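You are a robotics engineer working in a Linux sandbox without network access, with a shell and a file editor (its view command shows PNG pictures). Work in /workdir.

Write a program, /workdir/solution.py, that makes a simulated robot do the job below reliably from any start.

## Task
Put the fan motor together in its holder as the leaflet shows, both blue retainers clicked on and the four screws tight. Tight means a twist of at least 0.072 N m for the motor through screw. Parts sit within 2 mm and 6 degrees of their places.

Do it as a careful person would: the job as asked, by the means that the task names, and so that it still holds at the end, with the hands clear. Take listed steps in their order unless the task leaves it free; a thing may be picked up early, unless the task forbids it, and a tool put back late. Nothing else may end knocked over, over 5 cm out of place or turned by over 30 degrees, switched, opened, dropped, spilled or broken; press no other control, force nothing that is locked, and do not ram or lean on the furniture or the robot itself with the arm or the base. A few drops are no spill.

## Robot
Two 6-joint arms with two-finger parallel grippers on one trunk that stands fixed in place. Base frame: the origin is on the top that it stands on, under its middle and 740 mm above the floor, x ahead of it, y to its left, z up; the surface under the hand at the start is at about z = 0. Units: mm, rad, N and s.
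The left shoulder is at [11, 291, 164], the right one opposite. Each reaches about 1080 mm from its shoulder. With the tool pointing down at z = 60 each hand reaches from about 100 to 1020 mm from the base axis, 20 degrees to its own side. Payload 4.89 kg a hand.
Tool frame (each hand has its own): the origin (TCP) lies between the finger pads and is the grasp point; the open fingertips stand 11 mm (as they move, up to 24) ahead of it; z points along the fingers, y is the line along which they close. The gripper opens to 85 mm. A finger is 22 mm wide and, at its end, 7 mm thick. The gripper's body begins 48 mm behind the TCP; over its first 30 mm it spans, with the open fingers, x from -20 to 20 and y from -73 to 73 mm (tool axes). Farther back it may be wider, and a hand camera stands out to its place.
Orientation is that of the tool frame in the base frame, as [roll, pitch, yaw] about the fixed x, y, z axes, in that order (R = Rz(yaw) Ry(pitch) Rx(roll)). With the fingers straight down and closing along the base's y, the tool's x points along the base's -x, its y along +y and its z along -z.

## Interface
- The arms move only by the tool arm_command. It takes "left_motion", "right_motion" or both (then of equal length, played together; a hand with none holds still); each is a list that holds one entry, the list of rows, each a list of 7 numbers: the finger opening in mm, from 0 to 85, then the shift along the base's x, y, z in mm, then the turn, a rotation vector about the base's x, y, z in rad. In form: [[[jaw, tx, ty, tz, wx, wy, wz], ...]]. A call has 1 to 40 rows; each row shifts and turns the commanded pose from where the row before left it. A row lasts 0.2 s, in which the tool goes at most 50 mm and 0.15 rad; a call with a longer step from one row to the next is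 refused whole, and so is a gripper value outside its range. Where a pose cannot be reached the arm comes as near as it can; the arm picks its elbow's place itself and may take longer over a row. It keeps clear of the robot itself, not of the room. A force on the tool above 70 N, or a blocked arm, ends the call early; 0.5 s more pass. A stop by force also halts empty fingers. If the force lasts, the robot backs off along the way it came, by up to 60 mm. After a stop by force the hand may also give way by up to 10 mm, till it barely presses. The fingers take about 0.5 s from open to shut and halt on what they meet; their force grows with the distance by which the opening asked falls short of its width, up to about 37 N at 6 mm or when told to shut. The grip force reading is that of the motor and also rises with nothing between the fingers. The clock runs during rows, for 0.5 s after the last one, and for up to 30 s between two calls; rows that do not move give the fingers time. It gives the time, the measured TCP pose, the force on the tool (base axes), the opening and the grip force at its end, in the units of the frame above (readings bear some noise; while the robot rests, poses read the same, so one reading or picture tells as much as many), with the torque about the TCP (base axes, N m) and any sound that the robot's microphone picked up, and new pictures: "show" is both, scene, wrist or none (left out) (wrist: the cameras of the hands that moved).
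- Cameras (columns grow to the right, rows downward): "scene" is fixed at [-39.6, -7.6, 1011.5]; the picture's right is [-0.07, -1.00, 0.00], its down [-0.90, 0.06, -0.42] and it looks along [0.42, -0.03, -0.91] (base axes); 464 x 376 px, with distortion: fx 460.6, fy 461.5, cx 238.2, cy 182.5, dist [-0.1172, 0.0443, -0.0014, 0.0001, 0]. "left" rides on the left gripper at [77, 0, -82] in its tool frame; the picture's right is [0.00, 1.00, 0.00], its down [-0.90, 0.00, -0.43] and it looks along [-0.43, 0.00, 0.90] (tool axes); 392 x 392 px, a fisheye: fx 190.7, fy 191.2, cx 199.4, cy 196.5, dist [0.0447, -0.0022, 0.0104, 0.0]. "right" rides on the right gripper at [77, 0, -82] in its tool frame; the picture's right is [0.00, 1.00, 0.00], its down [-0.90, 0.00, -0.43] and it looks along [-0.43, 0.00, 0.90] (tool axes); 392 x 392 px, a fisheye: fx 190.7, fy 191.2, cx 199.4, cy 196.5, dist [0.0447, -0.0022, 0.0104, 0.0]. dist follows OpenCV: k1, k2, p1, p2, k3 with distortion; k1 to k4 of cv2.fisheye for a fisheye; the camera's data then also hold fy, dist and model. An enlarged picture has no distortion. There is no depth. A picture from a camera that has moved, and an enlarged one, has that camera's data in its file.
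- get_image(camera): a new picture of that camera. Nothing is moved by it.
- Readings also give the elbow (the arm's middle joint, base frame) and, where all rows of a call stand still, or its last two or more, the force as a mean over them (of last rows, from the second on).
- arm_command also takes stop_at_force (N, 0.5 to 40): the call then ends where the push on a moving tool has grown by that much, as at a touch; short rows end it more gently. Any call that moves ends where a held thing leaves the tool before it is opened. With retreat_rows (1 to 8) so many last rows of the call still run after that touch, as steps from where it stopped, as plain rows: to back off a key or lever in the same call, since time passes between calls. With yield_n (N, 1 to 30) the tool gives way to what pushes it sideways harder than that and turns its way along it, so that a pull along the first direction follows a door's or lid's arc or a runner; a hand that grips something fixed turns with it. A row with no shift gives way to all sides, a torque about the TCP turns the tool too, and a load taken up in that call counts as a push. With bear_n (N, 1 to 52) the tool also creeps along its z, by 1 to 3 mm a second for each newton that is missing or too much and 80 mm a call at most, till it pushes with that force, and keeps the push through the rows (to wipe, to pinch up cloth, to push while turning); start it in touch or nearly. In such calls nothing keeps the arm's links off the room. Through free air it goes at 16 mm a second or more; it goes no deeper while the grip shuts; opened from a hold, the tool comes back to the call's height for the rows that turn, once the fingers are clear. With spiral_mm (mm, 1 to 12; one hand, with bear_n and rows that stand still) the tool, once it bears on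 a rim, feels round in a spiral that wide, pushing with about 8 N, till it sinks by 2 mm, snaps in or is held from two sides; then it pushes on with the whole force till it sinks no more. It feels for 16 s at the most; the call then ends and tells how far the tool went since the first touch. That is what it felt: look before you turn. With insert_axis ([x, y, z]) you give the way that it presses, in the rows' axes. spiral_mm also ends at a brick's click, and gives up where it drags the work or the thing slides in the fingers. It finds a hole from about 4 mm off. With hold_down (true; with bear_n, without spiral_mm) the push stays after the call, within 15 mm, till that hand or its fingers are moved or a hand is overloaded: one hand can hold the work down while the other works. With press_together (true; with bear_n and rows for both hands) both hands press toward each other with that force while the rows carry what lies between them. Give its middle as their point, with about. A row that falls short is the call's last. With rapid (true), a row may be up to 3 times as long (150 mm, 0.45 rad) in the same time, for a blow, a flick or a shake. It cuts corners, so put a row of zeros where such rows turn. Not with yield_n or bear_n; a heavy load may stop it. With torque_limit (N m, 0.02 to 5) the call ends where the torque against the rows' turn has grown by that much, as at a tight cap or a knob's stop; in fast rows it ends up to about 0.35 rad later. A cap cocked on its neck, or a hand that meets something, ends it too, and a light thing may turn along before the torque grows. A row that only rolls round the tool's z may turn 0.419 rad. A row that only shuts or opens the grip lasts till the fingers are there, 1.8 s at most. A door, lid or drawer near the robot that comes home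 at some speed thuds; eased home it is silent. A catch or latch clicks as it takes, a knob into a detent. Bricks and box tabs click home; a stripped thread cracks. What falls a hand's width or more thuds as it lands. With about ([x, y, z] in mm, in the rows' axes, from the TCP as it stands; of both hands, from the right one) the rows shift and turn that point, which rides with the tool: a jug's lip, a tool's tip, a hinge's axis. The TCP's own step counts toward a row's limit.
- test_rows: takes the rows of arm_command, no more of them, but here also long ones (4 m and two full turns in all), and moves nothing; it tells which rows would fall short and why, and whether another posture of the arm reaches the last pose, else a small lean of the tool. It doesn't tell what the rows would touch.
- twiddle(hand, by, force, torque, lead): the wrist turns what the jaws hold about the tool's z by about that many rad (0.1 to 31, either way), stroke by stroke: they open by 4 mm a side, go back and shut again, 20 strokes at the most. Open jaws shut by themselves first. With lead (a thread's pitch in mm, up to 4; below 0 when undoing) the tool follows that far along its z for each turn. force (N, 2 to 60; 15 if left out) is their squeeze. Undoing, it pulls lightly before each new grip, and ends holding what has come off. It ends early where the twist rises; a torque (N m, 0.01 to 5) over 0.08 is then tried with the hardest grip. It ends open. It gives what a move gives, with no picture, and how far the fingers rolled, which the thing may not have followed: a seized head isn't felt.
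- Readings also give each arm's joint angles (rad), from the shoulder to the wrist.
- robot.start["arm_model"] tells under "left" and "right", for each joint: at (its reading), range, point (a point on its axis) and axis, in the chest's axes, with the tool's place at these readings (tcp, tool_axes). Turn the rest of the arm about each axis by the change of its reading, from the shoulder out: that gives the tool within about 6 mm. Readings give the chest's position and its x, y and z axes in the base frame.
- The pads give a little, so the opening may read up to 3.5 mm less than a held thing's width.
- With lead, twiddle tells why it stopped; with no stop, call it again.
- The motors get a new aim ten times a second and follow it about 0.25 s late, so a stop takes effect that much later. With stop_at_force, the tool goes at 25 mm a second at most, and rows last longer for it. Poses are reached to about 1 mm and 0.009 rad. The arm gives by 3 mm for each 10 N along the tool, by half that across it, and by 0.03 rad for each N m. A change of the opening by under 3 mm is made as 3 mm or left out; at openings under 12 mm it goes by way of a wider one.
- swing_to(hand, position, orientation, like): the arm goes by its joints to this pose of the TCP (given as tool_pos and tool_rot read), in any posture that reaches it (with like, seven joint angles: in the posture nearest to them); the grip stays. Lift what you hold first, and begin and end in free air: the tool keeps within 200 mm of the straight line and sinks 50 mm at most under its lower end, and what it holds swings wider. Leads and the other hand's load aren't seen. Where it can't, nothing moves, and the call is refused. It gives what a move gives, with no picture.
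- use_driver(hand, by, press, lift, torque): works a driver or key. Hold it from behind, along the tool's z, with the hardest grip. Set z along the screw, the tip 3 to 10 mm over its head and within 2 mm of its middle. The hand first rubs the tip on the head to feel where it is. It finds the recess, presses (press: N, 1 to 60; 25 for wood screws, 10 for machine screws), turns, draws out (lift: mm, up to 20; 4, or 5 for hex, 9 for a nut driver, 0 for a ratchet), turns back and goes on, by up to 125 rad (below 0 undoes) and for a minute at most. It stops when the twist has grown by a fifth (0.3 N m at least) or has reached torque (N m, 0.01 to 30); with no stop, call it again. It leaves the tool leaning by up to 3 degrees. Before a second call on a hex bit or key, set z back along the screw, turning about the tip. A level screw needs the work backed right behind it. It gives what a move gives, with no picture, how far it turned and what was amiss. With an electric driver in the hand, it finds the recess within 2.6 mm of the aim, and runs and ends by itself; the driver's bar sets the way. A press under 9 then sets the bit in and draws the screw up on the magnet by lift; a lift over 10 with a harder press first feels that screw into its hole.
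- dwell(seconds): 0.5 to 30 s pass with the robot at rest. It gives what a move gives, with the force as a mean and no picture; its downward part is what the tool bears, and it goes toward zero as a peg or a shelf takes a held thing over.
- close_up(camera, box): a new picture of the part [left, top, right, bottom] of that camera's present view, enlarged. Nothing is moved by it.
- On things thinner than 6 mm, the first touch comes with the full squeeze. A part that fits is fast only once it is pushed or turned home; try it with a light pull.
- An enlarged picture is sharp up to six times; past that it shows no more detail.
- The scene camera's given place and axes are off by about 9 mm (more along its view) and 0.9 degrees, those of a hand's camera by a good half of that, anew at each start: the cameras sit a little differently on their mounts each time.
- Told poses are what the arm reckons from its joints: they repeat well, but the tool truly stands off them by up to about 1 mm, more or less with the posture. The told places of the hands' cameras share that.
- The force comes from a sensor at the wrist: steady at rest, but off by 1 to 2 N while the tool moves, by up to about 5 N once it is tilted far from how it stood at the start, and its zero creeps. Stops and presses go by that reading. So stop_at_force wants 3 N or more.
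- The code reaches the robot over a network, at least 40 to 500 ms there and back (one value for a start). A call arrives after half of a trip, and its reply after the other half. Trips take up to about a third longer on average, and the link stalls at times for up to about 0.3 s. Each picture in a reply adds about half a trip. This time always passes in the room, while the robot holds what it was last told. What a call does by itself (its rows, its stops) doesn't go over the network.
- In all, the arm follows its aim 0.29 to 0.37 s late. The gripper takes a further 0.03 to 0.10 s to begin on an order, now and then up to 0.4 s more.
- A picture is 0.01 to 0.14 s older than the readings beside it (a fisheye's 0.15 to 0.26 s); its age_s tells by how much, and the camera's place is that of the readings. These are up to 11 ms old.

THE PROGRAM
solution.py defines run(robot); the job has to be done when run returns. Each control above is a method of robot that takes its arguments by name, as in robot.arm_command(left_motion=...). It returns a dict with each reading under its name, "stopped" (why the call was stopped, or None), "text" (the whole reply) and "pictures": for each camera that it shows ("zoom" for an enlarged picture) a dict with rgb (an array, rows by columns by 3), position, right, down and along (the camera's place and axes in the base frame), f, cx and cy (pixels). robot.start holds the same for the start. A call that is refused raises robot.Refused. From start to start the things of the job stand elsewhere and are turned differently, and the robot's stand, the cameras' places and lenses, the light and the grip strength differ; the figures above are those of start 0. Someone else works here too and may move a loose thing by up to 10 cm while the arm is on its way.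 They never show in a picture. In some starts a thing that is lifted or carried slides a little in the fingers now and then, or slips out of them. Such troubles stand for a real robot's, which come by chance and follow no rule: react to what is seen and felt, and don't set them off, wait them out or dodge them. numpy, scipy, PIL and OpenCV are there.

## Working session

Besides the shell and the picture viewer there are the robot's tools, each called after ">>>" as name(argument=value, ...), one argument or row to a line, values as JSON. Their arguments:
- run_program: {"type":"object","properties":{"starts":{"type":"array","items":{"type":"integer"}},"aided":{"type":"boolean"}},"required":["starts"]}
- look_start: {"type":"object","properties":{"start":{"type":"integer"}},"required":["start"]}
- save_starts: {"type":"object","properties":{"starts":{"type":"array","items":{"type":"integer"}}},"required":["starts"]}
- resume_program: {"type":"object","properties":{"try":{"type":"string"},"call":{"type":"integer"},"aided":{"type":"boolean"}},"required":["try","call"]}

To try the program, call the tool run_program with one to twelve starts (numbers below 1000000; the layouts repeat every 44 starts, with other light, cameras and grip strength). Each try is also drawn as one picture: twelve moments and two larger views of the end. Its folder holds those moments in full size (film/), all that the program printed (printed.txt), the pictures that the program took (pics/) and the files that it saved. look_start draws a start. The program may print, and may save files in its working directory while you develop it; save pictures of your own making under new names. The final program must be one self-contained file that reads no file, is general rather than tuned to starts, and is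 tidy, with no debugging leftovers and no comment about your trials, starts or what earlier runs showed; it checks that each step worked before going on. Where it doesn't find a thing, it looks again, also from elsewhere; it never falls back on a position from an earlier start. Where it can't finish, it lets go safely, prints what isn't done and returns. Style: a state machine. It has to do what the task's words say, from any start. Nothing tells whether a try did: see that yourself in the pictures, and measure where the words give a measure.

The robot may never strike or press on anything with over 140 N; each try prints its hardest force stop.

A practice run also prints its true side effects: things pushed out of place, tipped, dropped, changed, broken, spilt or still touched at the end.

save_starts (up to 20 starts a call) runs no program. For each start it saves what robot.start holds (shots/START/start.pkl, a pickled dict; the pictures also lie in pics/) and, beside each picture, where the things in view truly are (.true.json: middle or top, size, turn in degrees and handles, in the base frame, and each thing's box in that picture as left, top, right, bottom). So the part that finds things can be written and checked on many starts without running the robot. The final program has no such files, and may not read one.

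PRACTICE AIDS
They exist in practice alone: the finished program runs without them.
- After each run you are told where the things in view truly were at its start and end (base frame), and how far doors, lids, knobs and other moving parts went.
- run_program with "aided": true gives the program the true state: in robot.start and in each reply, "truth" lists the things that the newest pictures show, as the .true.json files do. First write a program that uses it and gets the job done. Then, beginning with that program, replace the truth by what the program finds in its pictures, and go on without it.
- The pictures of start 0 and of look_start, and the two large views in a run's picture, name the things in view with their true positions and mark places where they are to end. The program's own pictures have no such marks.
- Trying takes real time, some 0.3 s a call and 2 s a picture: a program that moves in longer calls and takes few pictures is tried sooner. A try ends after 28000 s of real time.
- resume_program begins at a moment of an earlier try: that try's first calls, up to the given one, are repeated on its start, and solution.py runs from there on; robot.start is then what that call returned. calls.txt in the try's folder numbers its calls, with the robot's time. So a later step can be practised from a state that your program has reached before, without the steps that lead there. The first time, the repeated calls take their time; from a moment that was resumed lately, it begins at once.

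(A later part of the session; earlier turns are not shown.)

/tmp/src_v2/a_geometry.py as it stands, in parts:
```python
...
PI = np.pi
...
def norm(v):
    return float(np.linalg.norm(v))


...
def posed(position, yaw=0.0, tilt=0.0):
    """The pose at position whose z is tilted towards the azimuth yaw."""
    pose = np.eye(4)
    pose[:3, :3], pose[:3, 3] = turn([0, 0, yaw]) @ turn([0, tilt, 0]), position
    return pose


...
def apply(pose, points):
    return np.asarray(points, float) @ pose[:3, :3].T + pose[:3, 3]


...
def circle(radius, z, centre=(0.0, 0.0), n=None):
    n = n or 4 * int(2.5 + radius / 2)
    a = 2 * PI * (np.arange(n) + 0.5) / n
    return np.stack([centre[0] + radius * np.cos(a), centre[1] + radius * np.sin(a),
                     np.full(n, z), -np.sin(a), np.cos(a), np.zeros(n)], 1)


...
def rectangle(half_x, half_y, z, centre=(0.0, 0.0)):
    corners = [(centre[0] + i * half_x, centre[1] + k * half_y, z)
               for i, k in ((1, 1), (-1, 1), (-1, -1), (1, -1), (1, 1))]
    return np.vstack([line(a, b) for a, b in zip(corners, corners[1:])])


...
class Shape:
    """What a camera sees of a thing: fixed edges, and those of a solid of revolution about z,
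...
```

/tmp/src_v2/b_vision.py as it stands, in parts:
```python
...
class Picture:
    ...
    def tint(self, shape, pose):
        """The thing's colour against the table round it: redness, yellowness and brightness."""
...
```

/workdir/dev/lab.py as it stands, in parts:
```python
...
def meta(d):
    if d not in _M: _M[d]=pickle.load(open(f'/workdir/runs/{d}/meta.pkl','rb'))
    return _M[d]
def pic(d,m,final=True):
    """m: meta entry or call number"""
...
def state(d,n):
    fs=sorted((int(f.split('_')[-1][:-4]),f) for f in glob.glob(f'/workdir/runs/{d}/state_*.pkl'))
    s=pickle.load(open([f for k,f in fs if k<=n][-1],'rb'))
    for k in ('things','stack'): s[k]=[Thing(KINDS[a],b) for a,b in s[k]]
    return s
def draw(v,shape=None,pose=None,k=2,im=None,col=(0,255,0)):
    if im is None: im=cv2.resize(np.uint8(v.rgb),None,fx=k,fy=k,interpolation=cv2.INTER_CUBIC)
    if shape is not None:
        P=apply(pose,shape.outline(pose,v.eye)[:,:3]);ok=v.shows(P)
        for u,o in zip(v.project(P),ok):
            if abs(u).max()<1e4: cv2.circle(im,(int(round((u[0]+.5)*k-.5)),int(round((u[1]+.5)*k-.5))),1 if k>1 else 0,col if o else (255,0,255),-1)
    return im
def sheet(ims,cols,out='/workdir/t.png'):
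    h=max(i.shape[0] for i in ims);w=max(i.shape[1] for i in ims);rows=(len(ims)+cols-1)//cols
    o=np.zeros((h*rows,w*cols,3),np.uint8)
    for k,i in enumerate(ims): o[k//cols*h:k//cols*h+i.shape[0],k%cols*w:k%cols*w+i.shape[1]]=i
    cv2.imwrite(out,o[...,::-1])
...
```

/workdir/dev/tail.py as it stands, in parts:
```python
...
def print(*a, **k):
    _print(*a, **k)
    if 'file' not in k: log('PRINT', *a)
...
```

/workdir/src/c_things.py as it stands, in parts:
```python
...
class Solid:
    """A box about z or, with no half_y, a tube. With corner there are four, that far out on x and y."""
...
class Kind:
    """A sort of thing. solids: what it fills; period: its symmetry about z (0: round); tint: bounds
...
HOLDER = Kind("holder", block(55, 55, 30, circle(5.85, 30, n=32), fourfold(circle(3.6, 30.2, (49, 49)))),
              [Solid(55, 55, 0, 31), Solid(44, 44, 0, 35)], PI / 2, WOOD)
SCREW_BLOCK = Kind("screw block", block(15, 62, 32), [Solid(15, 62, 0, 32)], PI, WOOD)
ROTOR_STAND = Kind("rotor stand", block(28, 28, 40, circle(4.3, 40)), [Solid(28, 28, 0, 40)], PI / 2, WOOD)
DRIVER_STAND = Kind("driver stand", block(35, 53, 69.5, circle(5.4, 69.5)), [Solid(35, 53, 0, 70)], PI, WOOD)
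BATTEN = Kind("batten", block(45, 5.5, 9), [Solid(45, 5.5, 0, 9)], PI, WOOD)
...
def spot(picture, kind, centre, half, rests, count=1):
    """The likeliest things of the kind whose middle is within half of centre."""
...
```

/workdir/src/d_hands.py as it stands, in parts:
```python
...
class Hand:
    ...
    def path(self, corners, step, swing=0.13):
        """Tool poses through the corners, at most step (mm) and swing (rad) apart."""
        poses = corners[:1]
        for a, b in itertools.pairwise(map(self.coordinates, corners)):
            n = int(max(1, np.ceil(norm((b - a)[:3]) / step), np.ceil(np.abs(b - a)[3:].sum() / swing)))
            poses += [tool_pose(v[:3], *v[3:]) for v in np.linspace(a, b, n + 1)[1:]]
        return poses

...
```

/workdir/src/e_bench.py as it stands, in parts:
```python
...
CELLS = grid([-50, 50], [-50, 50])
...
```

```bash
cd /workdir && cat src/f_job.py; cat dev/tail.py; cat build.sh
```

```text
# ---------------------------------------------------------------- the job

@dataclass
class Step:
    """A part, the thing on whose axis it goes, the height of its foot when home and where it first
    meets the others, how far it is left to slide down by itself, and the hole that it goes into."""
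    kind: Kind
    on: Kind
    foot: float
    entry: float
    slide: float = 0.0
    hole: tuple = (0.0, 0.0)


STEPS = [
    Step(REAR_SHIELD, HOLDER, 30, 35),
    Step(BUSH, REAR_SHIELD, 40, 45),
    Step(FELT, REAR_SHIELD, 40, 52),
    Step(RETAINER, REAR_SHIELD, 46, 49),
    Step(WASHER, REAR_SHIELD, 54.5, 57),
    Step(STATOR, REAR_SHIELD, 49, 60),
    Step(ROTOR, REAR_SHIELD, 8, 58),
    Step(SLEEVE, REAR_SHIELD, 81, 164, slide=10),
    Step(WASHER, REAR_SHIELD, 91, 164, slide=4),
    Step(FRONT_SHIELD, STATOR, 76, 144),
    *(Step(SCREW, FRONT_SHIELD, 57, 100.3, hole=hole) for hole in HOLES),
    Step(DRIVER, DRIVER_STAND, 6, 70),
    Step(BUSH, FRONT_SHIELD, 106, 164),
    Step(FELT, FRONT_SHIELD, 106, 118),
    Step(RETAINER, FRONT_SHIELD, 112, 157),
]
SHAFT_ENTRY = 140    # a part that meets the others higher than this goes over the shaft
TIGHT_HEAD = 104     # the height of a screw's head when it is driven home
TORQUE = 0.1
CLICK_FORCE = 50
PATIENCE = 12        # setbacks borne within one step

State = Enum("State", "SURVEY FIND PICK NUDGE PUT_ASIDE TIGHTEN PLACE CLICK CONFIRM RECOVER FINISH")


def sits(thing, home):
    """Whether the thing was seen well, and at the pose home."""
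    if not thing or thing.score < 0.48 or tilt_of(thing.pose) > 0.09:
        return False
    miss = thing.middle - Thing(thing.kind, home).middle
    return norm(miss[:2]) < 2 + 0.03 * thing.kind.height and abs(miss[2]) < 2


class Job:
    """The state machine: each state is a method that does its work and returns the next state."""

    def __init__(self, robot):
        self.robot, self.bench = robot, Bench(robot)
        self.hand = self.bench.hands[-1]    # the one that worked last
        self.done, self.setbacks, self.surveyed = 0, 0, False
        self.offered = False    # whether the present part has been brought to its place
        self.retry = False      # whether the held part gets another try before it is put aside
        self.clicked = False
        self.shaft_top, self.tight = None, []

    def run(self):
        state = State.SURVEY
        while state:
            self.setbacks += state in (State.NUDGE, State.PUT_ASIDE, State.RECOVER)
            if self.setbacks > PATIENCE:
                state = State.FINISH
            try:
                state = getattr(self, state.name.lower())()
            except (Trouble, self.robot.Refused) as trouble:
                print(f"{state.name.lower()}: {trouble}")
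                state = None if state is State.FINISH else State.RECOVER

    @property
    def step(self):
        return STEPS[self.done]

    @property
    def wanted(self):
        return FIXTURES + [step.kind for step in STEPS[self.done:]]

    @property
    def use(self):
        """The state that follows once the present step's thing is in the hand."""
        return State.TIGHTEN if self.step.kind is DRIVER else State.PLACE

    def fitted(self, kind):
        return [thing for thing in self.bench.obstacles if thing.kind is kind][-1]

    @property
    def home(self):
        """The pose in which the present step's part is to end."""
        base = self.fitted(self.step.on).pose
        return posed(at(apply(base, [*self.step.hole, 0]), self.step.foot), yaw_of(base))

    def sight(self, kind, pose):
        """The part near pose in the stack, measured from two sides."""
        height = max(self.bench.ceiling(pose[:3, 3]), Thing(kind, pose).top) + 45
        pictures = self.bench.view(self.hand, Thing(kind, pose), height)
        return measure(pictures, kind, pose, 1.5 + 0.03 * kind.height,
                       (1.5, 1.5, 2, 0.02, 0.02, 0.03 * bool(kind.period)))

    def survey(self):
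        bench = self.bench
        bench.search([HOLDER])
        if not bench.known(HOLDER):
            raise Trouble("the holder is nowhere to be seen")
        pictures = {hand: [] for hand in bench.hands.values()}
        bench.calibrate(pictures, 240)
        bench.find_leaflet()
        bench.search(self.wanted)
        bench.calibrate(pictures, 115)
        self.surveyed = True
        return State.FIND

    def find(self):
        if self.done == len(STEPS):
            return State.FINISH
        kind = self.step.kind
        if kind in self.bench.missing(self.wanted):
            self.bench.search(self.wanted)
        if not self.bench.known(kind):
            raise Trouble(f"no {kind.name} is to be seen")
        if self.step.entry > SHAFT_ENTRY:
            rotor = self.sight(ROTOR, posed(at(self.home[:3, 3], 8)))
            top = apply(rotor.pose, [0, 0, ROTOR.height])
            self.shaft_top = top if rotor.score > 0.45 else self.home[:3, 3]
        return State.PICK

    def pick(self):
        bench = self.bench
        thing = bench.choose(self.step.kind)
        if not thing:
            return State.NUDGE
        grasp = bench.aim_at(thing)
        self.hand, self.retry = grasp.hand, grasp.direct and thing.kind is self.step.kind
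        bench.take(thing, grasp)
        return self.use if self.retry else State.PUT_ASIDE

    def nudge(self):
        thing = self.bench.known(self.step.kind)[-1]
        if thing.kind.head and thing.upright:
            raise Trouble(f"neither hand can get at the {thing.kind.name}")
        self.bench.nudge(thing)
        return State.FIND

    def put_aside(self):
        self.bench.put_aside(self.hand)
        return State.PICK

    def tighten(self):
        bench, hand = self.bench, self.hand
        screws = [thing for thing in bench.stack if thing.kind is SCREW and thing not in self.tight]
        if not screws:
            return State.PLACE
        head, height = apply(screws[0].pose, [0, 0, SCREW.height]), bench.ceiling(screws[0].middle) + 15
        bench.bring(hand, [posed(head, hand.coordinates(hand.pose)[3])], height)
        tip = hand.load.pose[:3, 3]
        if hand.feel(head + 9 * UP - hand.foot, 5, 5):
            raise Trouble("the driver met something above the screw")
        hand.settle(head + 6 * UP, tip)
        stopped = hand.note(self.robot.use_driver(hand=hand.side, by=100, press=10, lift=4, torque=TORQUE))
        depth = hand.foot[2]
        hand.slide((height - depth) * UP, 10)
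        if "twist" not in stopped or depth > TIGHT_HEAD + 2:
            raise Trouble(f"the screw did not come tight: {stopped}")
        self.tight.append(screws[0])
        self.retry = True
        return State.TIGHTEN

    def place(self):
        bench, hand, step, home = self.bench, self.hand, self.step, self.home
        if step.kind is SCREW:
            yaws = np.arctan2(step.hole[1], step.hole[0]) + PI + np.array([0, 0.3, -0.3])
        else:
            yaws = {DRIVER: [-PI / 2], ROTOR: np.arange(8) * PI / 4}.get(step.kind, np.arange(4) * PI / 2)
        end, self.offered = home[:3, 3] + step.slide * UP, True
        bench.bring(hand, [posed(end, yaw_of(home) + yaw) for yaw in yaws], bench.ceiling(end) + 15)
        bench.lower(hand, at(self.shaft_top if step.entry > SHAFT_ENTRY else end, step.entry), end)
        bench.let_go(hand)
        return State.CONFIRM

    def click(self):
        """Presses on the retainer's collar with the fingers a little apart, the shaft between them."""
        hand, top = self.hand, self.home[:3, 3] + RETAINER.height * UP
        hand.heard = ""
        hand.grip(12)
        tips = [0, 0, fingertip(hand.opening)]
        hand.settle(at(top, hand.tips), tips)
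        if hand.feel(top + 4 * UP - apply(hand.pose, tips), 5, 4):
            raise Trouble("the fingers met something above the retainer")
        hand.settle(top + 2 * UP, tips)
        free, way = hand.push, 0
        try:
            while "snap" not in hand.heard and hand.push < free + CLICK_FORCE and way < 30:
                hand.slide(-2 * UP)
                way += 2
        finally:
            self.clicked = "snap" in hand.heard or hand.push > free + CLICK_FORCE and hand.tips < top[2] - 0.5
        hand.jaw = 16.0
        hand.slide(way * UP, 5)
        self.bench.withdraw(hand)
        if not self.clicked:
            raise Trouble("the retainer did not click")
        return State.CONFIRM

    def confirm(self):
        kind, home = self.step.kind, self.home
        if kind is DRIVER:
            home = home @ posed(0.0, -PI / 2)
        thing = self.sight(kind, home)
        if not sits(thing, home):
            holder = self.fitted(HOLDER).middle
            floors = np.arange(0, self.bench.ceiling(holder), 20)
            thing = self.bench.seek(kind, at(holder, floors[-1] / 2), 55, floors)
        if not sits(thing, home):
            self.bench.things += [thing] if thing else []
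            self.offered = self.clicked = False
            raise Trouble(f"the {kind.name} does not sit in its place")
        if kind is RETAINER and not self.clicked:
            return State.CLICK
        self.bench.stack.append(thing)
        self.done, self.setbacks, self.offered, self.clicked = self.done + 1, 0, False, False
        return State.FIND

    def recover(self):
        """Gets the hand clear and takes the step up again from as far as it has come."""
        self.bench.tiles = {}
        self.bench.withdraw(self.hand)
        if not self.surveyed:
            return State.SURVEY
        if not self.hand.load:
            return State.CONFIRM if self.offered else State.FIND
        if self.retry:
            self.retry = False
            return self.use
        self.offered = False
        return State.PUT_ASIDE

    def finish(self):
        for step in STEPS[self.done:]:
            print(f"not done: {step.kind.name}")
        self.bench.withdraw(self.hand)
        if self.hand.load:
            self.bench.put_aside(self.hand)
        for hand in self.bench.hands.values():
            self.bench.park(hand)


def run(robot):
    Job(robot).run()


# ======================================================== development only
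import pickle as _pickle, time as _time, traceback as _tb, sys as _sys
np.set_printoptions(precision=2, suppress=True, linewidth=220)
_LOG = open('log.txt', 'w'); _META = []; _N = [0]; _JOB = [None]; _TRUTH = {}; _CLOCK = [0.0]
_NAME = {'rear end shield': REAR_SHIELD, 'wound stator': STATOR, 'front end shield': FRONT_SHIELD, 'motor rotor': ROTOR, 'black spacer sleeve': SLEEVE,
         'oil felt ring': FELT, 'bronze bush': BUSH, 'red thrust washer': WASHER, 'blue bearing retainer': RETAINER, 'motor through screw': SCREW}
def log(*a): print('%4d %6.1f' % (_N[0], _CLOCK[0]), *a, file=_LOG, flush=True)
def _show(t):
    p = t.pose
    return '%s foot %s mid %s yaw %.1f tilt %.1f sc %.2f' % (t.kind.name, p[:3, 3], t.middle, np.degrees(yaw_of(p)), np.degrees(tilt_of(p)), t.score)
def _true(kind, point):
    c = [t for t in _TRUTH.get('now', []) if _NAME.get(t['name']) is kind or (kind is DRIVER and 'driver' in t['name'])]
    if not c: return ''
    t = min(c, key=lambda t: norm(np.subtract(t['centre'], point)))
    return '| TRUE %s yaw %s tilt %s z %s d=%s' % (t['centre'], t.get('yaw'), t.get('tilt'), t.get('foot_top_z'), np.subtract(point, t['centre']))
def _rot(e): return Rotation.from_euler('xyz', e).as_matrix()
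class _Robot:
    def __init__(s, r): s._r = r; s.start = r.start; s.Refused = r.Refused
    def __getattr__(s, name):
        f = getattr(s._r, name)
        def call(**k):
            _N[0] += 1
            try: r = f(**k)
            except s.Refused as e:
                log('  REFUSED', name, e); raise
            _CLOCK[0] = r.get('clock', _CLOCK[0])
            if name == 'close_up': _TRUTH['now'] = r.get('truth', [])
            elif name == 'test_rows':
                if 'short' in r['text']: log('  test', r['text'][:5], r['text'].split('(')[1][:150])
            else:
                side = k.get('hand') or ('left' if 'left_motion' in k else 'right')
                why = (r['stopped'] or '').replace('the force on the tool changed by as much as was asked', 'TOUCH').split('; the commanded')[0].split('): ', 1)[-1]
                log('   .', name[:3], side[0], len(k.get(side + '_motion', [[]])[0]), {a: b for a, b in k.items() if 'motion' not in a} or '', np.array(r[side + '_tool_pos']), np.degrees(yaw_and_lean(_rot(r[side + '_tool_rot']))).round(), 'F', np.array(r[side + '_ft_force']),
                    'w', r[side + '_gripper_width'], 'g', r[side + '_grip_force'], why, r.get('heard') or '', r.get('turned') or '')
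                if name == 'use_driver': log('   text', [l for l in r['text'].split('\n') if not any(q in l for q in ('tool_', '_force', 'torque:', 'gripper_w', 'joint', 'elbow', 'chest', 'clock'))])
            return r
        return call
def _wrap(owner, name, after=None, before=None):
    f = getattr(owner, name)
    def g(*a, **k):
        if before: before(*a, **k)
        try: r = f(*a, **k)
        except Trouble as e:
            if after and name in ('check_load',): after(None, *a, **k)
            raise
        if after: after(r, *a, **k)
        return r
    setattr(owner, name, g)
def _look(p, h, point, radius):
    _META.append(dict(n=_N[0], side=h.side, told=h.told, opening=h.opening, mount=h.mount, bias=h.bias, shift=h.shift, point=np.array(point), radius=radius, who=_sys._getframe(2).f_code.co_name,
                      load=h.load and (h.load.kind.name, h.load.pose), truth=_TRUTH['now'], step=_JOB[0].done))
    _pickle.dump(_META, open('meta.pkl', 'wb'))
_wrap(Hand, 'look', _look)
_wrap(Hand, 'calibrate', lambda r, h, *a: log('calibrated', h.side, h.mount[:3, 3], Rotation.from_matrix(h.mount[:3, :3]).as_rotvec() * 1000, 'bias', h.bias, 'holder', r[:2, 3], np.degrees(yaw_of(r))))
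def _load(r, h):
    t = Thing(h.load.kind, h.pose @ h.load.pose, h.load.score)
    log('load', h.side, 'in tool', h.load.pose[:3, 3], _show(t), _true(t.kind, t.middle))
_wrap(Hand, 'check_load', _load, lambda h: log('  nominal', h.load.pose[:3, 3]))
_wrap(Bench, 'add', lambda r, b, t: log('found', _show(t)))
_wrap(Bench, 'seek', lambda r, b, k, p, *a: log('seek', k.name, p, '->', r and _show(r), _true(k, p if r is None else r.middle)))
_wrap(Bench, 'find_leaflet', lambda r, b: log('leaflet', [_show(t) for t in b.known(LEAFLET)]))
_wrap(Bench, 'examine', lambda r, b, h, t, a: log('examined', _show(t), _true(t.kind, t.middle)))
_wrap(Bench, 'approach', lambda r, b, t: log('grasp', r.hand.side, r.tool[:3, 3], np.degrees(yaw_and_lean(r.tool)), 'held', r.held[:3, 3], '' if r.direct else 'INDIRECT'))
_wrap(Bench, 'lower', lambda r, b, h, e, home: log('lowered foot', h.foot, 'home', home))
_wrap(Job, 'sight', lambda r, j, k, p: log('sighted', _show(r), 'miss', r.middle - Thing(k, p).middle, _true(k, r.middle)))
_locate = locate
def locate(pictures, kind, *a):
    r = _locate(pictures, kind, *a)
    log('  locate', kind.name, ['%.2f t%.0f a%.0f %s' % (t.score, np.degrees(tilt_of(t.pose)), np.degrees(np.arctan2(t.pose[1, 2], t.pose[0, 2])), t.middle.round()) for t in r[:3]])
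    return r
_measure = measure
def measure(pictures, kind, *a):
    t = _measure(pictures, kind, *a)
    log('  measure', kind.name, '%.2f' % t.score, 'tint', pictures[0].tint(kind.shape, t.pose))
    return t
for _s in State:
    def _b(j, _s=_s):
        log('== STATE', _s.name, j.done, STEPS[j.done].kind.name if j.done < len(STEPS) else '', 'cpu %.0f' % _time.process_time())
        _pickle.dump(dict(state=_s.name, done=j.done, hand=j.hand.outward, things=[(t.kind.name, t.pose) for t in j.bench.things], stack=[(t.kind.name, t.pose) for t in j.bench.stack]), open('state_%d.pkl' % _N[0], 'wb'))
    _wrap(Job, _s.name.lower(), None, _b)
_print = print
def print(*a, **k):
    _print(*a, **k)
    if 'file' not in k: log('PRINT', *a)
def run(robot):
    job = _JOB[0] = Job(_Robot(robot))
    try: job.run()
    except Exception:
        log(_tb.format_exc()); raise
    log('END done', job.done, 'cpu %.0f' % _time.process_time())
#!/bin/sh
cd /workdir
if [ "$1" = final ]; then cat src/[a-z]_*.py > solution.py; else cat src/[a-z]_*.py dev/tail.py > solution.py; fi
python -m py_compile solution.py && wc -l solution.py
```

```bash
cd /workdir && cat dev/lab.py; cat dev/plan.py; cat dev/t_follow.py; ls runs | tail -50; ls shots; cat lg; cat dev/f.sh dev/sum.sh; ls dev
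```

```text
import glob,pickle,sys,time,os,json
for f in sorted(glob.glob('/workdir/src/[a-z]_*.py')):
    exec(compile(open(f).read(),f,'exec'))
np.set_printoptions(precision=2,suppress=True,linewidth=200)
KINDS={k.name:k for k in [HOLDER,LEAFLET,DRIVER,*FIXTURES,*LOOSE]}
NAME={'rear end shield':REAR_SHIELD,'wound stator':STATOR,'front end shield':FRONT_SHIELD,'motor rotor':ROTOR,'black spacer sleeve':SLEEVE,'oil felt ring':FELT,'bronze bush':BUSH,'red thrust washer':WASHER,'blue bearing retainer':RETAINER,'motor through screw':SCREW}
class FakeHand:
    def __init__(s,**k): s.__dict__.update(k)
_M={}
def meta(d):
    if d not in _M: _M[d]=pickle.load(open(f'/workdir/runs/{d}/meta.pkl','rb'))
    return _M[d]
def pic(d,m,final=True):
    """m: meta entry or call number"""
    M=meta(d)
    if not isinstance(m,dict): m=[q for q in M if q['n']==m][0]
    fs=sorted(glob.glob(f'/workdir/runs/{d}/pics/*_zoom.json'),key=lambda f:int(os.path.basename(f).split('_')[0]))
    b=fs[len(fs)-len(M)+[q['n'] for q in M].index(m['n'])][:-5]
    data=json.load(open(b+'.json'));data['rgb']=cv2.imread(b+'.png')[...,::-1]
    c=[q for q in M if q['side']==m['side']][-1] if final else m
    p=Picture(data,FakeHand(told=m['told'],opening=m['opening'],mount=c['mount'],bias=c['bias'],shift=c['shift']));p.m=m
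    return p
def state(d,n):
    fs=sorted((int(f.split('_')[-1][:-4]),f) for f in glob.glob(f'/workdir/runs/{d}/state_*.pkl'))
    s=pickle.load(open([f for k,f in fs if k<=n][-1],'rb'))
    for k in ('things','stack'): s[k]=[Thing(KINDS[a],b) for a,b in s[k]]
    return s
def draw(v,shape=None,pose=None,k=2,im=None,col=(0,255,0)):
    if im is None: im=cv2.resize(np.uint8(v.rgb),None,fx=k,fy=k,interpolation=cv2.INTER_CUBIC)
    if shape is not None:
        P=apply(pose,shape.outline(pose,v.eye)[:,:3]);ok=v.shows(P)
        for u,o in zip(v.project(P),ok):
            if abs(u).max()<1e4: cv2.circle(im,(int(round((u[0]+.5)*k-.5)),int(round((u[1]+.5)*k-.5))),1 if k>1 else 0,col if o else (255,0,255),-1)
    return im
def sheet(ims,cols,out='/workdir/t.png'):
    h=max(i.shape[0] for i in ims);w=max(i.shape[1] for i in ims);rows=(len(ims)+cols-1)//cols
    o=np.zeros((h*rows,w*cols,3),np.uint8)
    for k,i in enumerate(ims): o[k//cols*h:k//cols*h+i.shape[0],k%cols*w:k%cols*w+i.shape[1]]=i
    cv2.imwrite(out,o[...,::-1])
def show(t):
    p=t.pose;a=p[:3,2];return '%s foot %s mid %s yaw %.1f tilt %.1f az %.0f sc %.2f'%(t.kind.name,p[:3,3],t.middle,np.degrees(yaw_of(p)),np.degrees(tilt_of(p)),np.degrees(np.arctan2(a[1],a[0])),t.score)
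exec(open('/workdir/dev/lab.py').read())
import copy
T=pickle.load(open('/workdir/dev/truth20.pkl','rb'))
class Fake:
    class Refused(Exception): pass
    def __init__(s,n):
        s.start=pickle.load(open(f'/workdir/shots/{n}/start.pkl','rb')); s.r={k:v for k,v in s.start.items() if k!='pictures'}; s.r['stopped']=None; s.n=0; s.rows=0; s.hold={}
    def test_rows(s,**k): return {'text':'ok'}
    def arm_command(s,left_motion=None,right_motion=None,**k):
        side='left' if left_motion else 'right'; r=s.r=dict(s.r); s.n+=1
        p=np.array(r[side+'_tool_pos'],float);R=Rotation.from_euler('xyz',r[side+'_tool_rot'])
        for row in (left_motion or right_motion)[0]:
            p=p+row[1:4];R=Rotation.from_rotvec(row[4:])*R; s.rows+=1
        r[side+'_tool_pos']=p;r[side+'_tool_rot']=R.as_euler('xyz');r[side+'_gripper_width']=max(row[0],s.hold.get(side,0));r[side+'_grip_force']=20
        return r
def true_thing(t):
    k=NAME[t['name']];tilt=np.radians(t['tilt']);yaw=np.radians(t['yaw'])
    if t['tilt']<3: return Thing(k,posed(at(t['centre'],max(t['centre'][2]-k.height/2,0) if t['centre'][2]-k.height/2>2 else 0),yaw))
    p=posed([0,0,0],yaw-PI/2 if k is ROTOR else -PI/2,tilt);return Thing(k,shifted(p,np.array(t['centre'])-Thing(k,p).middle))
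def setup(n,shift=(0,0)):
    f=Fake(n);job=Job(f);b=job.bench
    sc=[true_thing(t) for t in T[n] if t['name'] in NAME and NAME[t['name']] is not SCREW]
    screws=[t['centre'] for t in T[n] if NAME.get(t['name']) is SCREW]
    h=np.array([screws[0][0]-90,min((-75,-25,25,75),key=lambda y:sum(min(abs(c[1]-(y-210+o)) for o in (45,15,-15,-45)) for c in screws))])+shift
    for t in sc: t.pose=shifted(t.pose,at(shift,0))
    b.add(Thing(HOLDER,posed(at(h,0))))
    for k,o in ((SCREW_BLOCK,(90,-210)),(DRIVER_STAND,(100,-360)),(ROTOR_STAND,(85,245)),(BATTEN,(-15,-285))): b.add(Thing(k,posed(at(h+o,0))))
    b.things+=sc
    b.things.append(Thing(LEAFLET,posed(at(h+(219,0),0),0,np.radians(35))))
    return f,job,b

def trial(n,shift=(0,0)):
    f,job,b=setup(n,np.array(shift));notes=[];t0=time.time()
    h=b.known(HOLDER)[0]
    if any(shift) and any(gap(balls_at(t.middle[None],0),b.room)<t.kind.radius for t in b.things if t.kind.grip): return None
    def check(hand): pass
    Hand.check_load=check
    try:
        for side,x,y,yaw in sum(ROUNDS,[]):
            b.hands[side].jaw=0.
            if not b.travel(b.hands[side],tool_pose([x,y,350],yaw)): notes.append(f'post{side,x,y}')
        for t in b.things:
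            if t.kind.grip and t.kind not in (DRIVER,SCREW):
                x,y=np.clip(t.middle[:2],(280,-330),(450,330));hand=b.hands[1 if y>0 else -1]
                if sum(b.travel(hand,tool_pose([x+q,y+s,275],0)) for s in (-50,50) for q in (0,90))<2: notes.append(f'seek{x,y}')
        for job.done,step in enumerate(STEPS):
            for k in range(3):
                if not b.known(step.kind): notes.append('absent '+step.kind.name);break
                thing=b.choose(step.kind)
                if not thing:
                    thing=b.known(step.kind)[-1]; h0={s:q.pose for s,q in b.hands.items()}
                    b.seek=lambda kind,p,*a: (notes.append(f'NUDGE {kind.name} {thing.middle.round()} to {p.round()}'),Thing(kind,posed(at(p,0))))[1]
                    b.nudge(thing);continue
                g=b.approach(thing);hand=g.hand;hover=hand.pose[2,3];b.refused=[]
                hand.slide(g.tool[:3,3]-hand.pose[:3,3]);f.hold[hand.side]=thing.kind.grip.width;hand.grip(thing.kind.grip.squeeze)
                hand.load=Thing(thing.kind,g.held);b.things.remove(thing);hand.slide((hover-hand.pose[2,3])*UP)
                off=(inverse(g.tool)@thing.pose)[:3,3]-g.held[:3,3]
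                if not g.direct or abs(g.held[0,3])>5 and step.kind is not ROTOR or norm(off)>1.5: notes.append('%s%s x%.0f l%.0f %s%s'%('' if g.direct else 'IND ',thing.kind.name,apply(g.held,thing.kind.grip.heights[0]*UP)[0],np.degrees(yaw_and_lean(g.tool)[1]),hand.side[0],thing.middle[:2].round()))
                if g.direct and thing.kind is step.kind: break
                b.put_aside(hand);f.hold={}
            if not hand.load: b.stack.append(Thing(step.kind,job.home));continue
            if step.kind is DRIVER:
                for sc in [t for t in b.stack if t.kind is SCREW]:
                    b.bring(hand,[posed(apply(sc.pose,[0,0,52]),hand.coordinates(hand.pose)[3])],b.ceiling(sc.middle)+15)
            job.hand=hand;job.shaft_top=job.home[:3,3]
            b.lower=lambda hand,e,home: hand.slide(home-hand.foot)
            job.place();f.hold={};hand.grip(hand.jaw)
            home=job.home
            class P: pass
            hand.look=lambda *a: None
            b.view(hand,Thing(step.kind,home),max(b.ceiling(home[:3,3]),Thing(step.kind,home).top)+45)
            b.stack.append(Thing(step.kind,home))
        for hand in b.hands.values():
            if not b.park(hand): notes.append('nopark')
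    except Trouble as e: notes.append(f'TROUBLE {job.done} {e} at {thing.middle.round()}')
    return f'{n} {shift} h={h.middle[:2]} t={time.time()-t0:.0f} rows={f.rows} {notes}'
if __name__=='__main__':
    for a in sys.argv[1:]:
        v=[int(x) for x in a.split(',')]
        r=trial(v[0],tuple(v[1:]) or (0,0))
        if r: print(r,flush=True)
exec(open('/workdir/dev/lab.py').read())
from collections import defaultdict
res=defaultdict(list)
for d in sys.argv[1:]:
    for m in meta(d):
        if m['who']!='check_load': continue
        p=pic(d,m); k=KINDS[m['load'][0]]; 
        ref=follow(p,Thing(k,p.tool@m['load'][1])); d0=(inverse(p.tool)@ref.pose-m['load'][1])[:3,3]
        if np.abs(d0).max()>1.8 or ref.score<0.45: print(d,m['n'],k.name,d0,'%.2f'%ref.score)
        if ref.score<0.45: continue
        for s in ((5,0,0),(-4,0,0),(0,0,-3.5),(3,0,-1)):
            t=follow(p,Thing(k,shifted(ref.pose,p.tool[:3,:3]@np.array(s,float))))
            e=(inverse(p.tool)@t.pose-inverse(p.tool)@ref.pose)[:3,3]
            res[k.name,s].append((abs(e[0]),abs(e[2]),t.score))
for name in dict.fromkeys(k for k,_ in res):
    print(name[:10].ljust(10),' | '.join('%s ok%3.0f%% ex%.1f ez%.1f badsc%.2f'%(s[::2],100*np.mean(ok:=(np.array(v)[:,0]<1)&(np.array(v)[:,1]<1.5)),np.median(np.array(v)[:,0]),np.median(np.array(v)[:,1]),np.median(np.array(v)[~ok,2]) if (~ok).any() else 0) for (k,s),v in res.items() if k==name))
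020_start0
020_start1
020_start2
020_start3
020_start4
020_start5
020_start6
020_start7
020_start8
020_start9
021_start0
021_start1
022_start0
022_start1
022_start2
022_start3
023_start0
023_start1
023_start10
023_start11
023_start2
023_start3
023_start4
023_start5
023_start6
023_start7
023_start8
023_start9
024_start0
025_start44
025_start45
025_start47
025_start50
025_start52
025_start54
025_start55
025_start57
025_start59
025_start9
026_start44
027_start44
027_start46
027_start47
027_start48
027_start50
027_start52
027_start56
027_start57
027_start58
027_start9
0
1
10
11
12
13
14
15
16
17
18
19
2
3
4
44
45
46
47
5
6
7
8
88
89
9
#!/bin/sh
# lg run from to [all]
if [ -n "$4" ]; then awk -v a=$2 -v b=$3 '$1>=a && $1<=b' /workdir/runs/$1/log.txt | cut -c1-${W:-190}
else awk -v a=$2 -v b=$3 '$1>=a && $1<=b' /workdir/runs/$1/log.txt | grep -v "   \. \|  test \|nominal\|not done" | cut -c1-${W:-190}; fi
#!/bin/sh
# f.sh RUN PATTERN before after [width] [nth]
cd /workdir
n=$(grep "$2" runs/$1/log.txt | sed -n "${6:-1}p" | awk '{print $1}'); echo "# $1"
W=400 ./lg $1 $((n-$3)) $((n+$4)) a | grep -v "STATE\|measure\|nominal" | sed "s/    \. arm//; s/  */ /g; s/{'stop_at_force': \(.\)}/s\1/; s/^ *\([0-9]*\) [0-9.]* /\1 /; s/ foot \[[^]]*\] mid / /" | cut -c1-${5:-150}
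#!/bin/sh
# sum.sh RUNPREFIX : troubles and ends
cd /workdir/runs
for r in $1_start*; do echo "# $r $(tail -1 $r/log.txt | cut -c1-60)"; grep "PRINT\|Error\|REFUSED" $r/log.txt | grep -v "not done" | sed 's/PRINT //; s/; the commanded.*//' | cut -c1-${W:-150} | head -${N:-8}; done
base0.py
cal0.pkl
cand0.pkl
cand1.pkl
cand2.pkl
cand3.pkl
cand4.pkl
cand5.pkl
cand6.pkl
cand7.pkl
cand8.pkl
cand9.pkl
core.py
devtools.py
e1.py
e10.py
e11.py
e12.py
e13.py
e14.py
e2.py
e3.py
e4.py
e4lib.py
e5.py
e6.py
e7.py
e8.py
e9.py
ed.py
f.sh
g1.py
g2.py
g3.py
g4.py
g5.py
lab.py
m1.py
m2.py
m3.py
m4.py
m5.py
m6.py
m7.py
off.py
plan.py
prof.py
rawproj.py
s1.py
s2.py
s3.py
sum.sh
t_follow.py
tail.py
truth20.pkl
vis0.py
x_dip.py
x_self.py
```

```bash
cd /workdir && export OMP_NUM_THREADS=1 && cat > /tmp/a.py <<'EOF'
exec(open('/workdir/dev/lab.py').read())
ims=[]
for d in ['027_start52','027_start9','027_start44','027_start56']:
    M=meta(d); st=state(d,10**6)
    h=[t for t in st['things'] if t.kind is HOLDER][0]
    pose=h.pose@posed([100,-360,0])
    c=[m for m in M if m['who']=='<listcomp>' or m['who']=='search']
    print(d,set(m['who'] for m in M),len(c),h.pose[:2,3])
    c=[m for m in c if np.abs(m['point'][:2]-pose[:2,3]).max()<110][:2]
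    for m in c:
        p=pic(d,m); print(m['n'],m['side'],m['point'],p.eye,p.rgb.shape)
        im=draw(p,DRIVER_STAND.shape,pose,1); ims.append(im)
sheet(ims,4)
EOF
python /tmp/a.py
```

```text
027_start52 {'calibrate', 'search', 'examine', 'seek', 'check_load', 'view', 'find_leaflet'} 126 [320.74 -25.39]
17 right [ 325. -380.    0.] [ 326.01 -285.59  429.38] (392, 392, 3)
19 right [ 500. -380.    0.] [ 326.01 -285.59  429.38] (392, 392, 3)
027_start9 {'calibrate', 'search', 'examine', 'seek', 'check_load', 'view', 'find_leaflet'} 876 [319.92 -24.79]
17 right [ 325. -380.    0.] [ 324.84 -286.72  424.22] (392, 392, 3)
19 right [ 500. -380.    0.] [ 324.84 -286.72  424.22] (392, 392, 3)
027_start44 {'calibrate', 'search', 'examine', 'seek', 'check_load', 'view', 'find_leaflet'} 216 [319.91 -24.6 ]
17 right [ 325. -380.    0.] [ 319.53 -289.57  429.79] (392, 392, 3)
19 right [ 500. -380.    0.] [ 319.53 -289.57  429.79] (392, 392, 3)
027_start56 {'calibrate', 'search'} 18 [327.52 -21.81]
17 right [ 325. -380.    0.] [ 325.88 -285.13  427.2 ] (392, 392, 3)
19 right [ 500. -380.    0.] [ 325.88 -285.13  427.2 ] (392, 392, 3)
```

View /workdir/t.png

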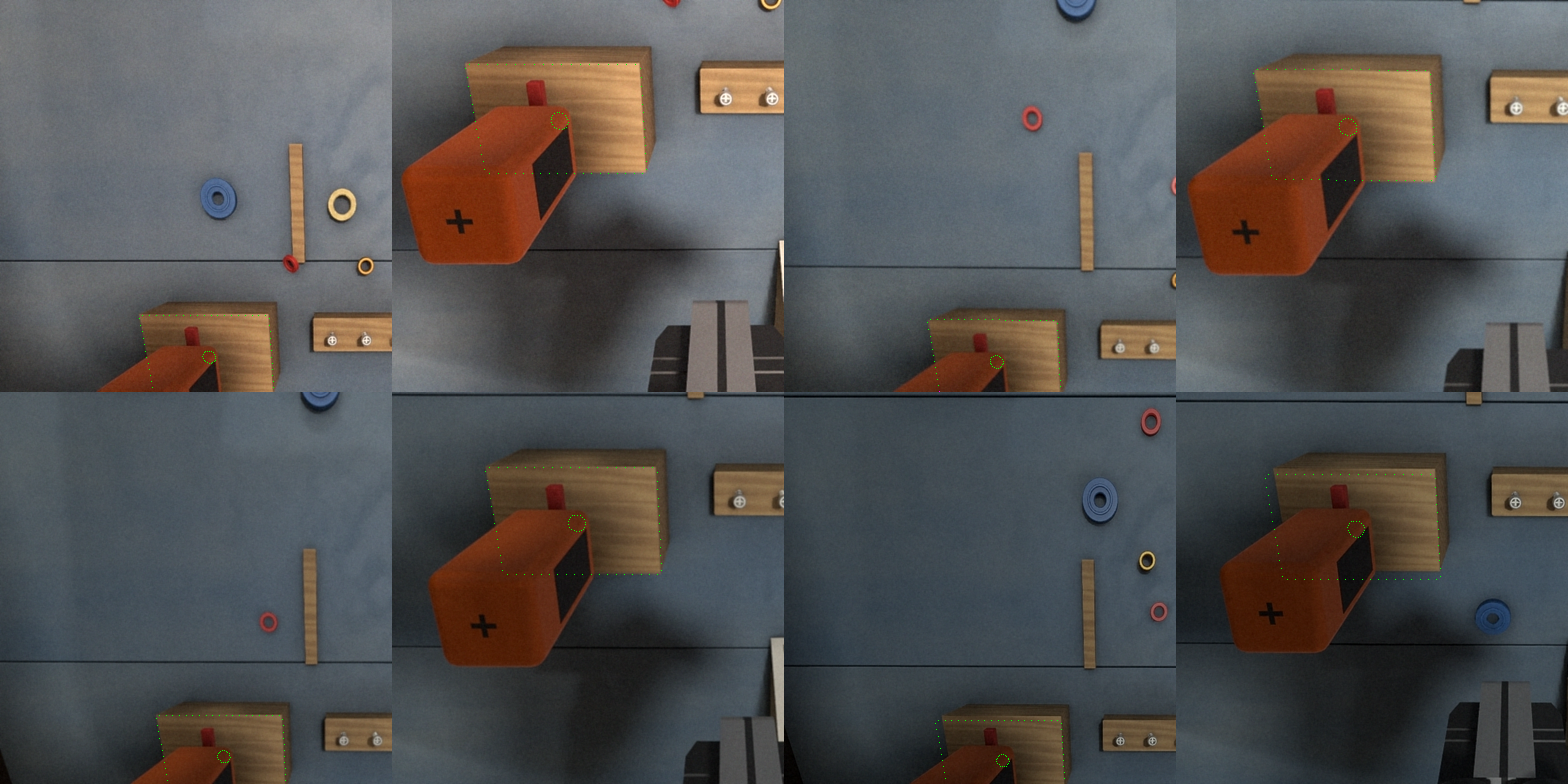

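```bash
cd /workdir && export OMP_NUM_THREADS=1 && cat > /tmp/a.py <<'EOF'
exec(open('/workdir/dev/lab.py').read())
OUT=[(0,92),(12,92),(25,124),(24.9,226),(0,226)]
ST=Kind("driver stand", Shape(rectangle(35,53,69.5),profile=OUT,hidden=OUT,skin=np.vstack([circle(15,226.5),circle(20,105)])), [Solid(35, 53, 0, 70)], PI)
ST2=Kind("driver stand", Shape(rectangle(35,53,69.5),profile=OUT,hidden=OUT,skin=np.vstack([circle(15,226.5),circle(25.5,150)])), [Solid(35, 53, 0, 70)], PI)
OFF={SCREW_BLOCK:(90,-210),ST:(100,-360),ST2:(100,-360),ROTOR_STAND:(85,245),BATTEN:(-15,-285)}
for d in sorted(glob.glob('/workdir/runs/02[357]_*')):
    d=os.path.basename(d)
    if d=='027_start56': continue
    M=meta(d); st=state(d,10**6)
    h=[t for t in st['things'] if t.kind is HOLDER][0]
    c=[m for m in M if m['who'] in('<listcomp>','search')][:18]
    P=[(pic(d,m),m['point'][:2]) for m in c]
    s=d
    for k,o in OFF.items():
        if k is ST and len(sys.argv)>1: continue
        true=apply(h.pose,[*o,0])
        f=[(t,p) for p,ce in P for cell in CELLS for t in spot(p,k,ce+cell,50,k.rests)]
        g=sorted([(t.score,p.tint(k.shape,t.pose)) for t,p in f if norm(t.pose[:3,3]-true)<8],key=lambda x:-x[0])
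        b=sorted([(t.score,p.tint(k.shape,t.pose)) for t,p in f if norm(t.pose[:3,3]-true)>=8],key=lambda x:-x[0])
        if k in (ST,ST2):
            b=[x for x in b if x[1][0]>0.6]
            s+=' | %.2f %s / %s'%(*(g or [(0,0)])[0], '%.2f %s'%b[0] if b else '-')
        else: s+=' | %s %.2f/%.2f'%(k.name[:5],(g or [(0,0)])[0][0],(b or [(0,0)])[0][0])
    print(s,flush=True)
EOF
timeout 570 python /tmp/a.py 1
```

```text
Traceback (most recent call last):
  File "/tmp/a.py", line 9, in <module>
    M=meta(d); st=state(d,10**6)
                  ~~~~~^^^^^^^^^
  File "<string>", line 26, in state
KeyError: "robot's foot"
```

```bash
cd /workdir && export OMP_NUM_THREADS=1 && sed -i "s/s\[k\]=\[Thing(KINDS\[a\],b) for a,b in s\[k\]\]/s[k]=[Thing(KINDS[a],b) for a,b in s[k] if a in KINDS]/" dev/lab.py && timeout 570 python /tmp/a.py 1
```

```text
023_start0 | screw 0.97/0.63 | 0.70 [ 0.86  0.82 -0.85] / - | rotor 0.74/0.42 | batte 0.93/0.72
023_start1 | screw 0.96/0.54 | 0.77 [ 0.84  0.88 -0.47] / 0.60 [ 0.85  0.84 -0.34] | rotor 0.97/0.42 | batte 0.94/0.71
023_start10 | screw 0.89/0.63 | 0.75 [ 0.72  0.48 -0.69] / - | rotor 0.98/0.54 | batte 0.95/0.87
023_start11 | screw 0.96/0.61 | 0.85 [ 0.78  0.64 -0.36] / - | rotor 0.98/0.55 | batte 0.94/0.75
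023_start2 | screw 0.97/0.64 | 0.77 [ 0.88  0.85 -0.88] / 0.54 [ 0.86  0.8  -0.84] | rotor 0.98/0.49 | batte 0.94/0.75
023_start3 | screw 0.96/0.57 | 0.78 [ 0.84  0.86 -0.47] / - | rotor 0.97/0.50 | batte 0.90/0.68
023_start4 | screw 0.97/0.60 | 0.79 [ 0.81  0.85 -0.31] / - | rotor 0.98/0.47 | batte 0.93/0.79
023_start5 | screw 0.97/0.63 | 0.81 [ 0.78  0.71 -0.38] / - | rotor 0.98/0.54 | batte 0.93/0.76
023_start6 | screw 0.88/0.55 | 0.85 [ 0.79  0.65 -0.19] / - | rotor 0.97/0.46 | batte 0.94/0.75
023_start7 | screw 0.97/0.59 | 0.76 [ 0.88  0.84 -0.91] / - | rotor 0.97/0.49 | batte 0.94/0.76
023_start8 | screw 0.96/0.65 | 0.73 [ 0.87  0.87 -0.85] / - | rotor 0.96/0.52 | batte 0.89/0.74
023_start9 | screw 0.97/0.61 | 0.72 [ 0.87  0.83 -0.85] / - | rotor 0.98/0.45 | batte 0.93/0.73
025_start44 | screw 0.95/0.61 | 0.68 [ 0.87  0.86 -0.77] / 0.48 [ 0.82  0.66 -0.65] | rotor 0.73/0.46 | batte 0.94/0.73
025_start45 | screw 0.97/0.58 | 0.76 [ 0.84  0.88 -0.43] / - | rotor 0.97/0.43 | batte 0.90/0.74
025_start47 | screw 0.96/0.57 | 0.78 [ 0.83  0.89 -0.47] / - | rotor 0.98/0.45 | batte 0.89/0.67
025_start50 | screw 0.91/0.56 | 0.84 [ 0.79  0.66 -0.23] / - | rotor 0.97/0.43 | batte 0.93/0.82
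025_start52 | screw 0.97/0.57 | 0.73 [ 0.88  0.87 -0.82] / - | rotor 0.98/0.51 | batte 0.90/0.76
025_start54 | screw 0.90/0.65 | 0.68 [ 0.75  0.53 -0.63] / - | rotor 0.98/0.52 | batte 0.94/0.87
025_start55 | screw 0.96/0.64 | 0.80 [ 0.75  0.66 -0.46] / - | rotor 0.98/0.45 | batte 0.94/0.73
025_start57 | screw 0.96/0.63 | 0.73 [ 0.8   0.81 -0.02] / 0.71 [ 0.8  0.8 -0. ] | rotor 0.96/0.61 | batte 0.94/0.73
025_start59 | screw 0.98/0.56 | 0.78 [ 0.84  0.85 -0.49] / - | rotor 0.97/0.43 | batte 0.94/0.75
025_start9 | screw 0.97/0.59 | 0.71 [ 0.86  0.85 -0.85] / - | rotor 0.98/0.48 | batte 0.94/0.73
027_start44 | screw 0.96/0.60 | 0.68 [ 0.87  0.86 -0.76] / 0.46 [ 0.81  0.61 -0.64] | rotor 0.73/0.48 | batte 0.93/0.75
027_start46 | screw 0.96/0.67 | 0.73 [ 0.87  0.86 -0.9 ] / - | rotor 0.97/0.41 | batte 0.94/0.77
027_start47 | screw 0.96/0.57 | 0.77 [ 0.83  0.89 -0.46] / - | rotor 0.97/0.50 | batte 0.91/0.66
027_start48 | screw 0.96/0.57 | 0.78 [ 0.81  0.85 -0.27] / - | rotor 0.98/0.48 | batte 0.92/0.70
027_start50 | screw 0.90/0.55 | 0.86 [ 0.8   0.66 -0.25] / - | rotor 0.97/0.44 | batte 0.94/0.72
027_start52 | screw 0.98/0.63 | 0.74 [ 0.87  0.86 -0.82] / 0.49 [ 0.84  0.68 -0.76] | rotor 0.98/0.49 | batte 0.88/0.77
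027_start57 | screw 0.96/0.62 | 0.73 [ 0.8   0.8  -0.02] / 0.72 [0.8  0.8  0.01] | rotor 0.96/0.62 | batte 0.93/0.71
027_start58 | screw 0.96/0.67 | 0.84 [ 0.77  0.66 -0.44] / - | rotor 0.98/0.45 | batte 0.94/0.78
027_start9 | screw 0.97/0.59 | 0.73 [ 0.86  0.84 -0.87] / - | rotor 0.98/0.52 | batte 0.94/0.71
```

```bash
cd /workdir && export OMP_NUM_THREADS=1 && cat > /tmp/a.py <<'EOF'
exec(open('/workdir/dev/lab.py').read())
OUT=[(0,92),(12,92),(25,124),(24.9,226),(0,226)]
k=Kind("driver stand", Shape(rectangle(35,53,69.5),profile=OUT,hidden=OUT,skin=np.vstack([circle(15,226.5),circle(25.5,150)])), [Solid(35, 53, 0, 70)], PI,((0.6,0.2,-9),(9,9,9)))
ims=[]
for d in ['027_start57','023_start1','023_start2','027_start52']:
    M=meta(d); st=state(d,10**6)
    h=[t for t in st['things'] if t.kind is HOLDER][0]
    c=[m for m in M if m['who'] in('<listcomp>','search')][:18]
    P=[(pic(d,m),m['point'][:2]) for m in c]
    true=apply(h.pose,[100,-360,0])
    f=sorted([(t,p) for p,ce in P for cell in CELLS for t in spot(p,k,ce+cell,50,k.rests)],key=lambda x:-x[0].score)
    for t,p in f: print(d,p.m['n'],'%.2f'%t.score,t.pose[:3,3]-true)
    t,p=[x for x in f if norm(x[0].pose[:3,3]-true)>8][0]
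    ims.append(draw(p,k.shape,t.pose,1))
sheet(ims,4)
EOF
timeout 570 python /tmp/a.py 1
```

```text
027_start57 17 0.73 [-0.59 -0.38  0.  ]
027_start57 17 0.72 [-0.6  8.1  0. ]
023_start1 13 0.77 [-0.34 -0.06  0.  ]
023_start1 13 0.60 [-0.35  8.57  0.  ]
023_start2 15 0.77 [0.57 1.04 0.  ]
023_start2 13 0.71 [0.53 1.13 0.  ]
023_start2 15 0.54 [0.57 8.52 0.  ]
023_start2 13 0.54 [0.51 8.6  0.  ]
027_start52 19 0.74 [-0.61 -0.53  0.  ]
027_start52 17 0.67 [-0.88 -0.63  0.  ]
027_start52 19 0.49 [-10.47   7.13   0.  ]
```

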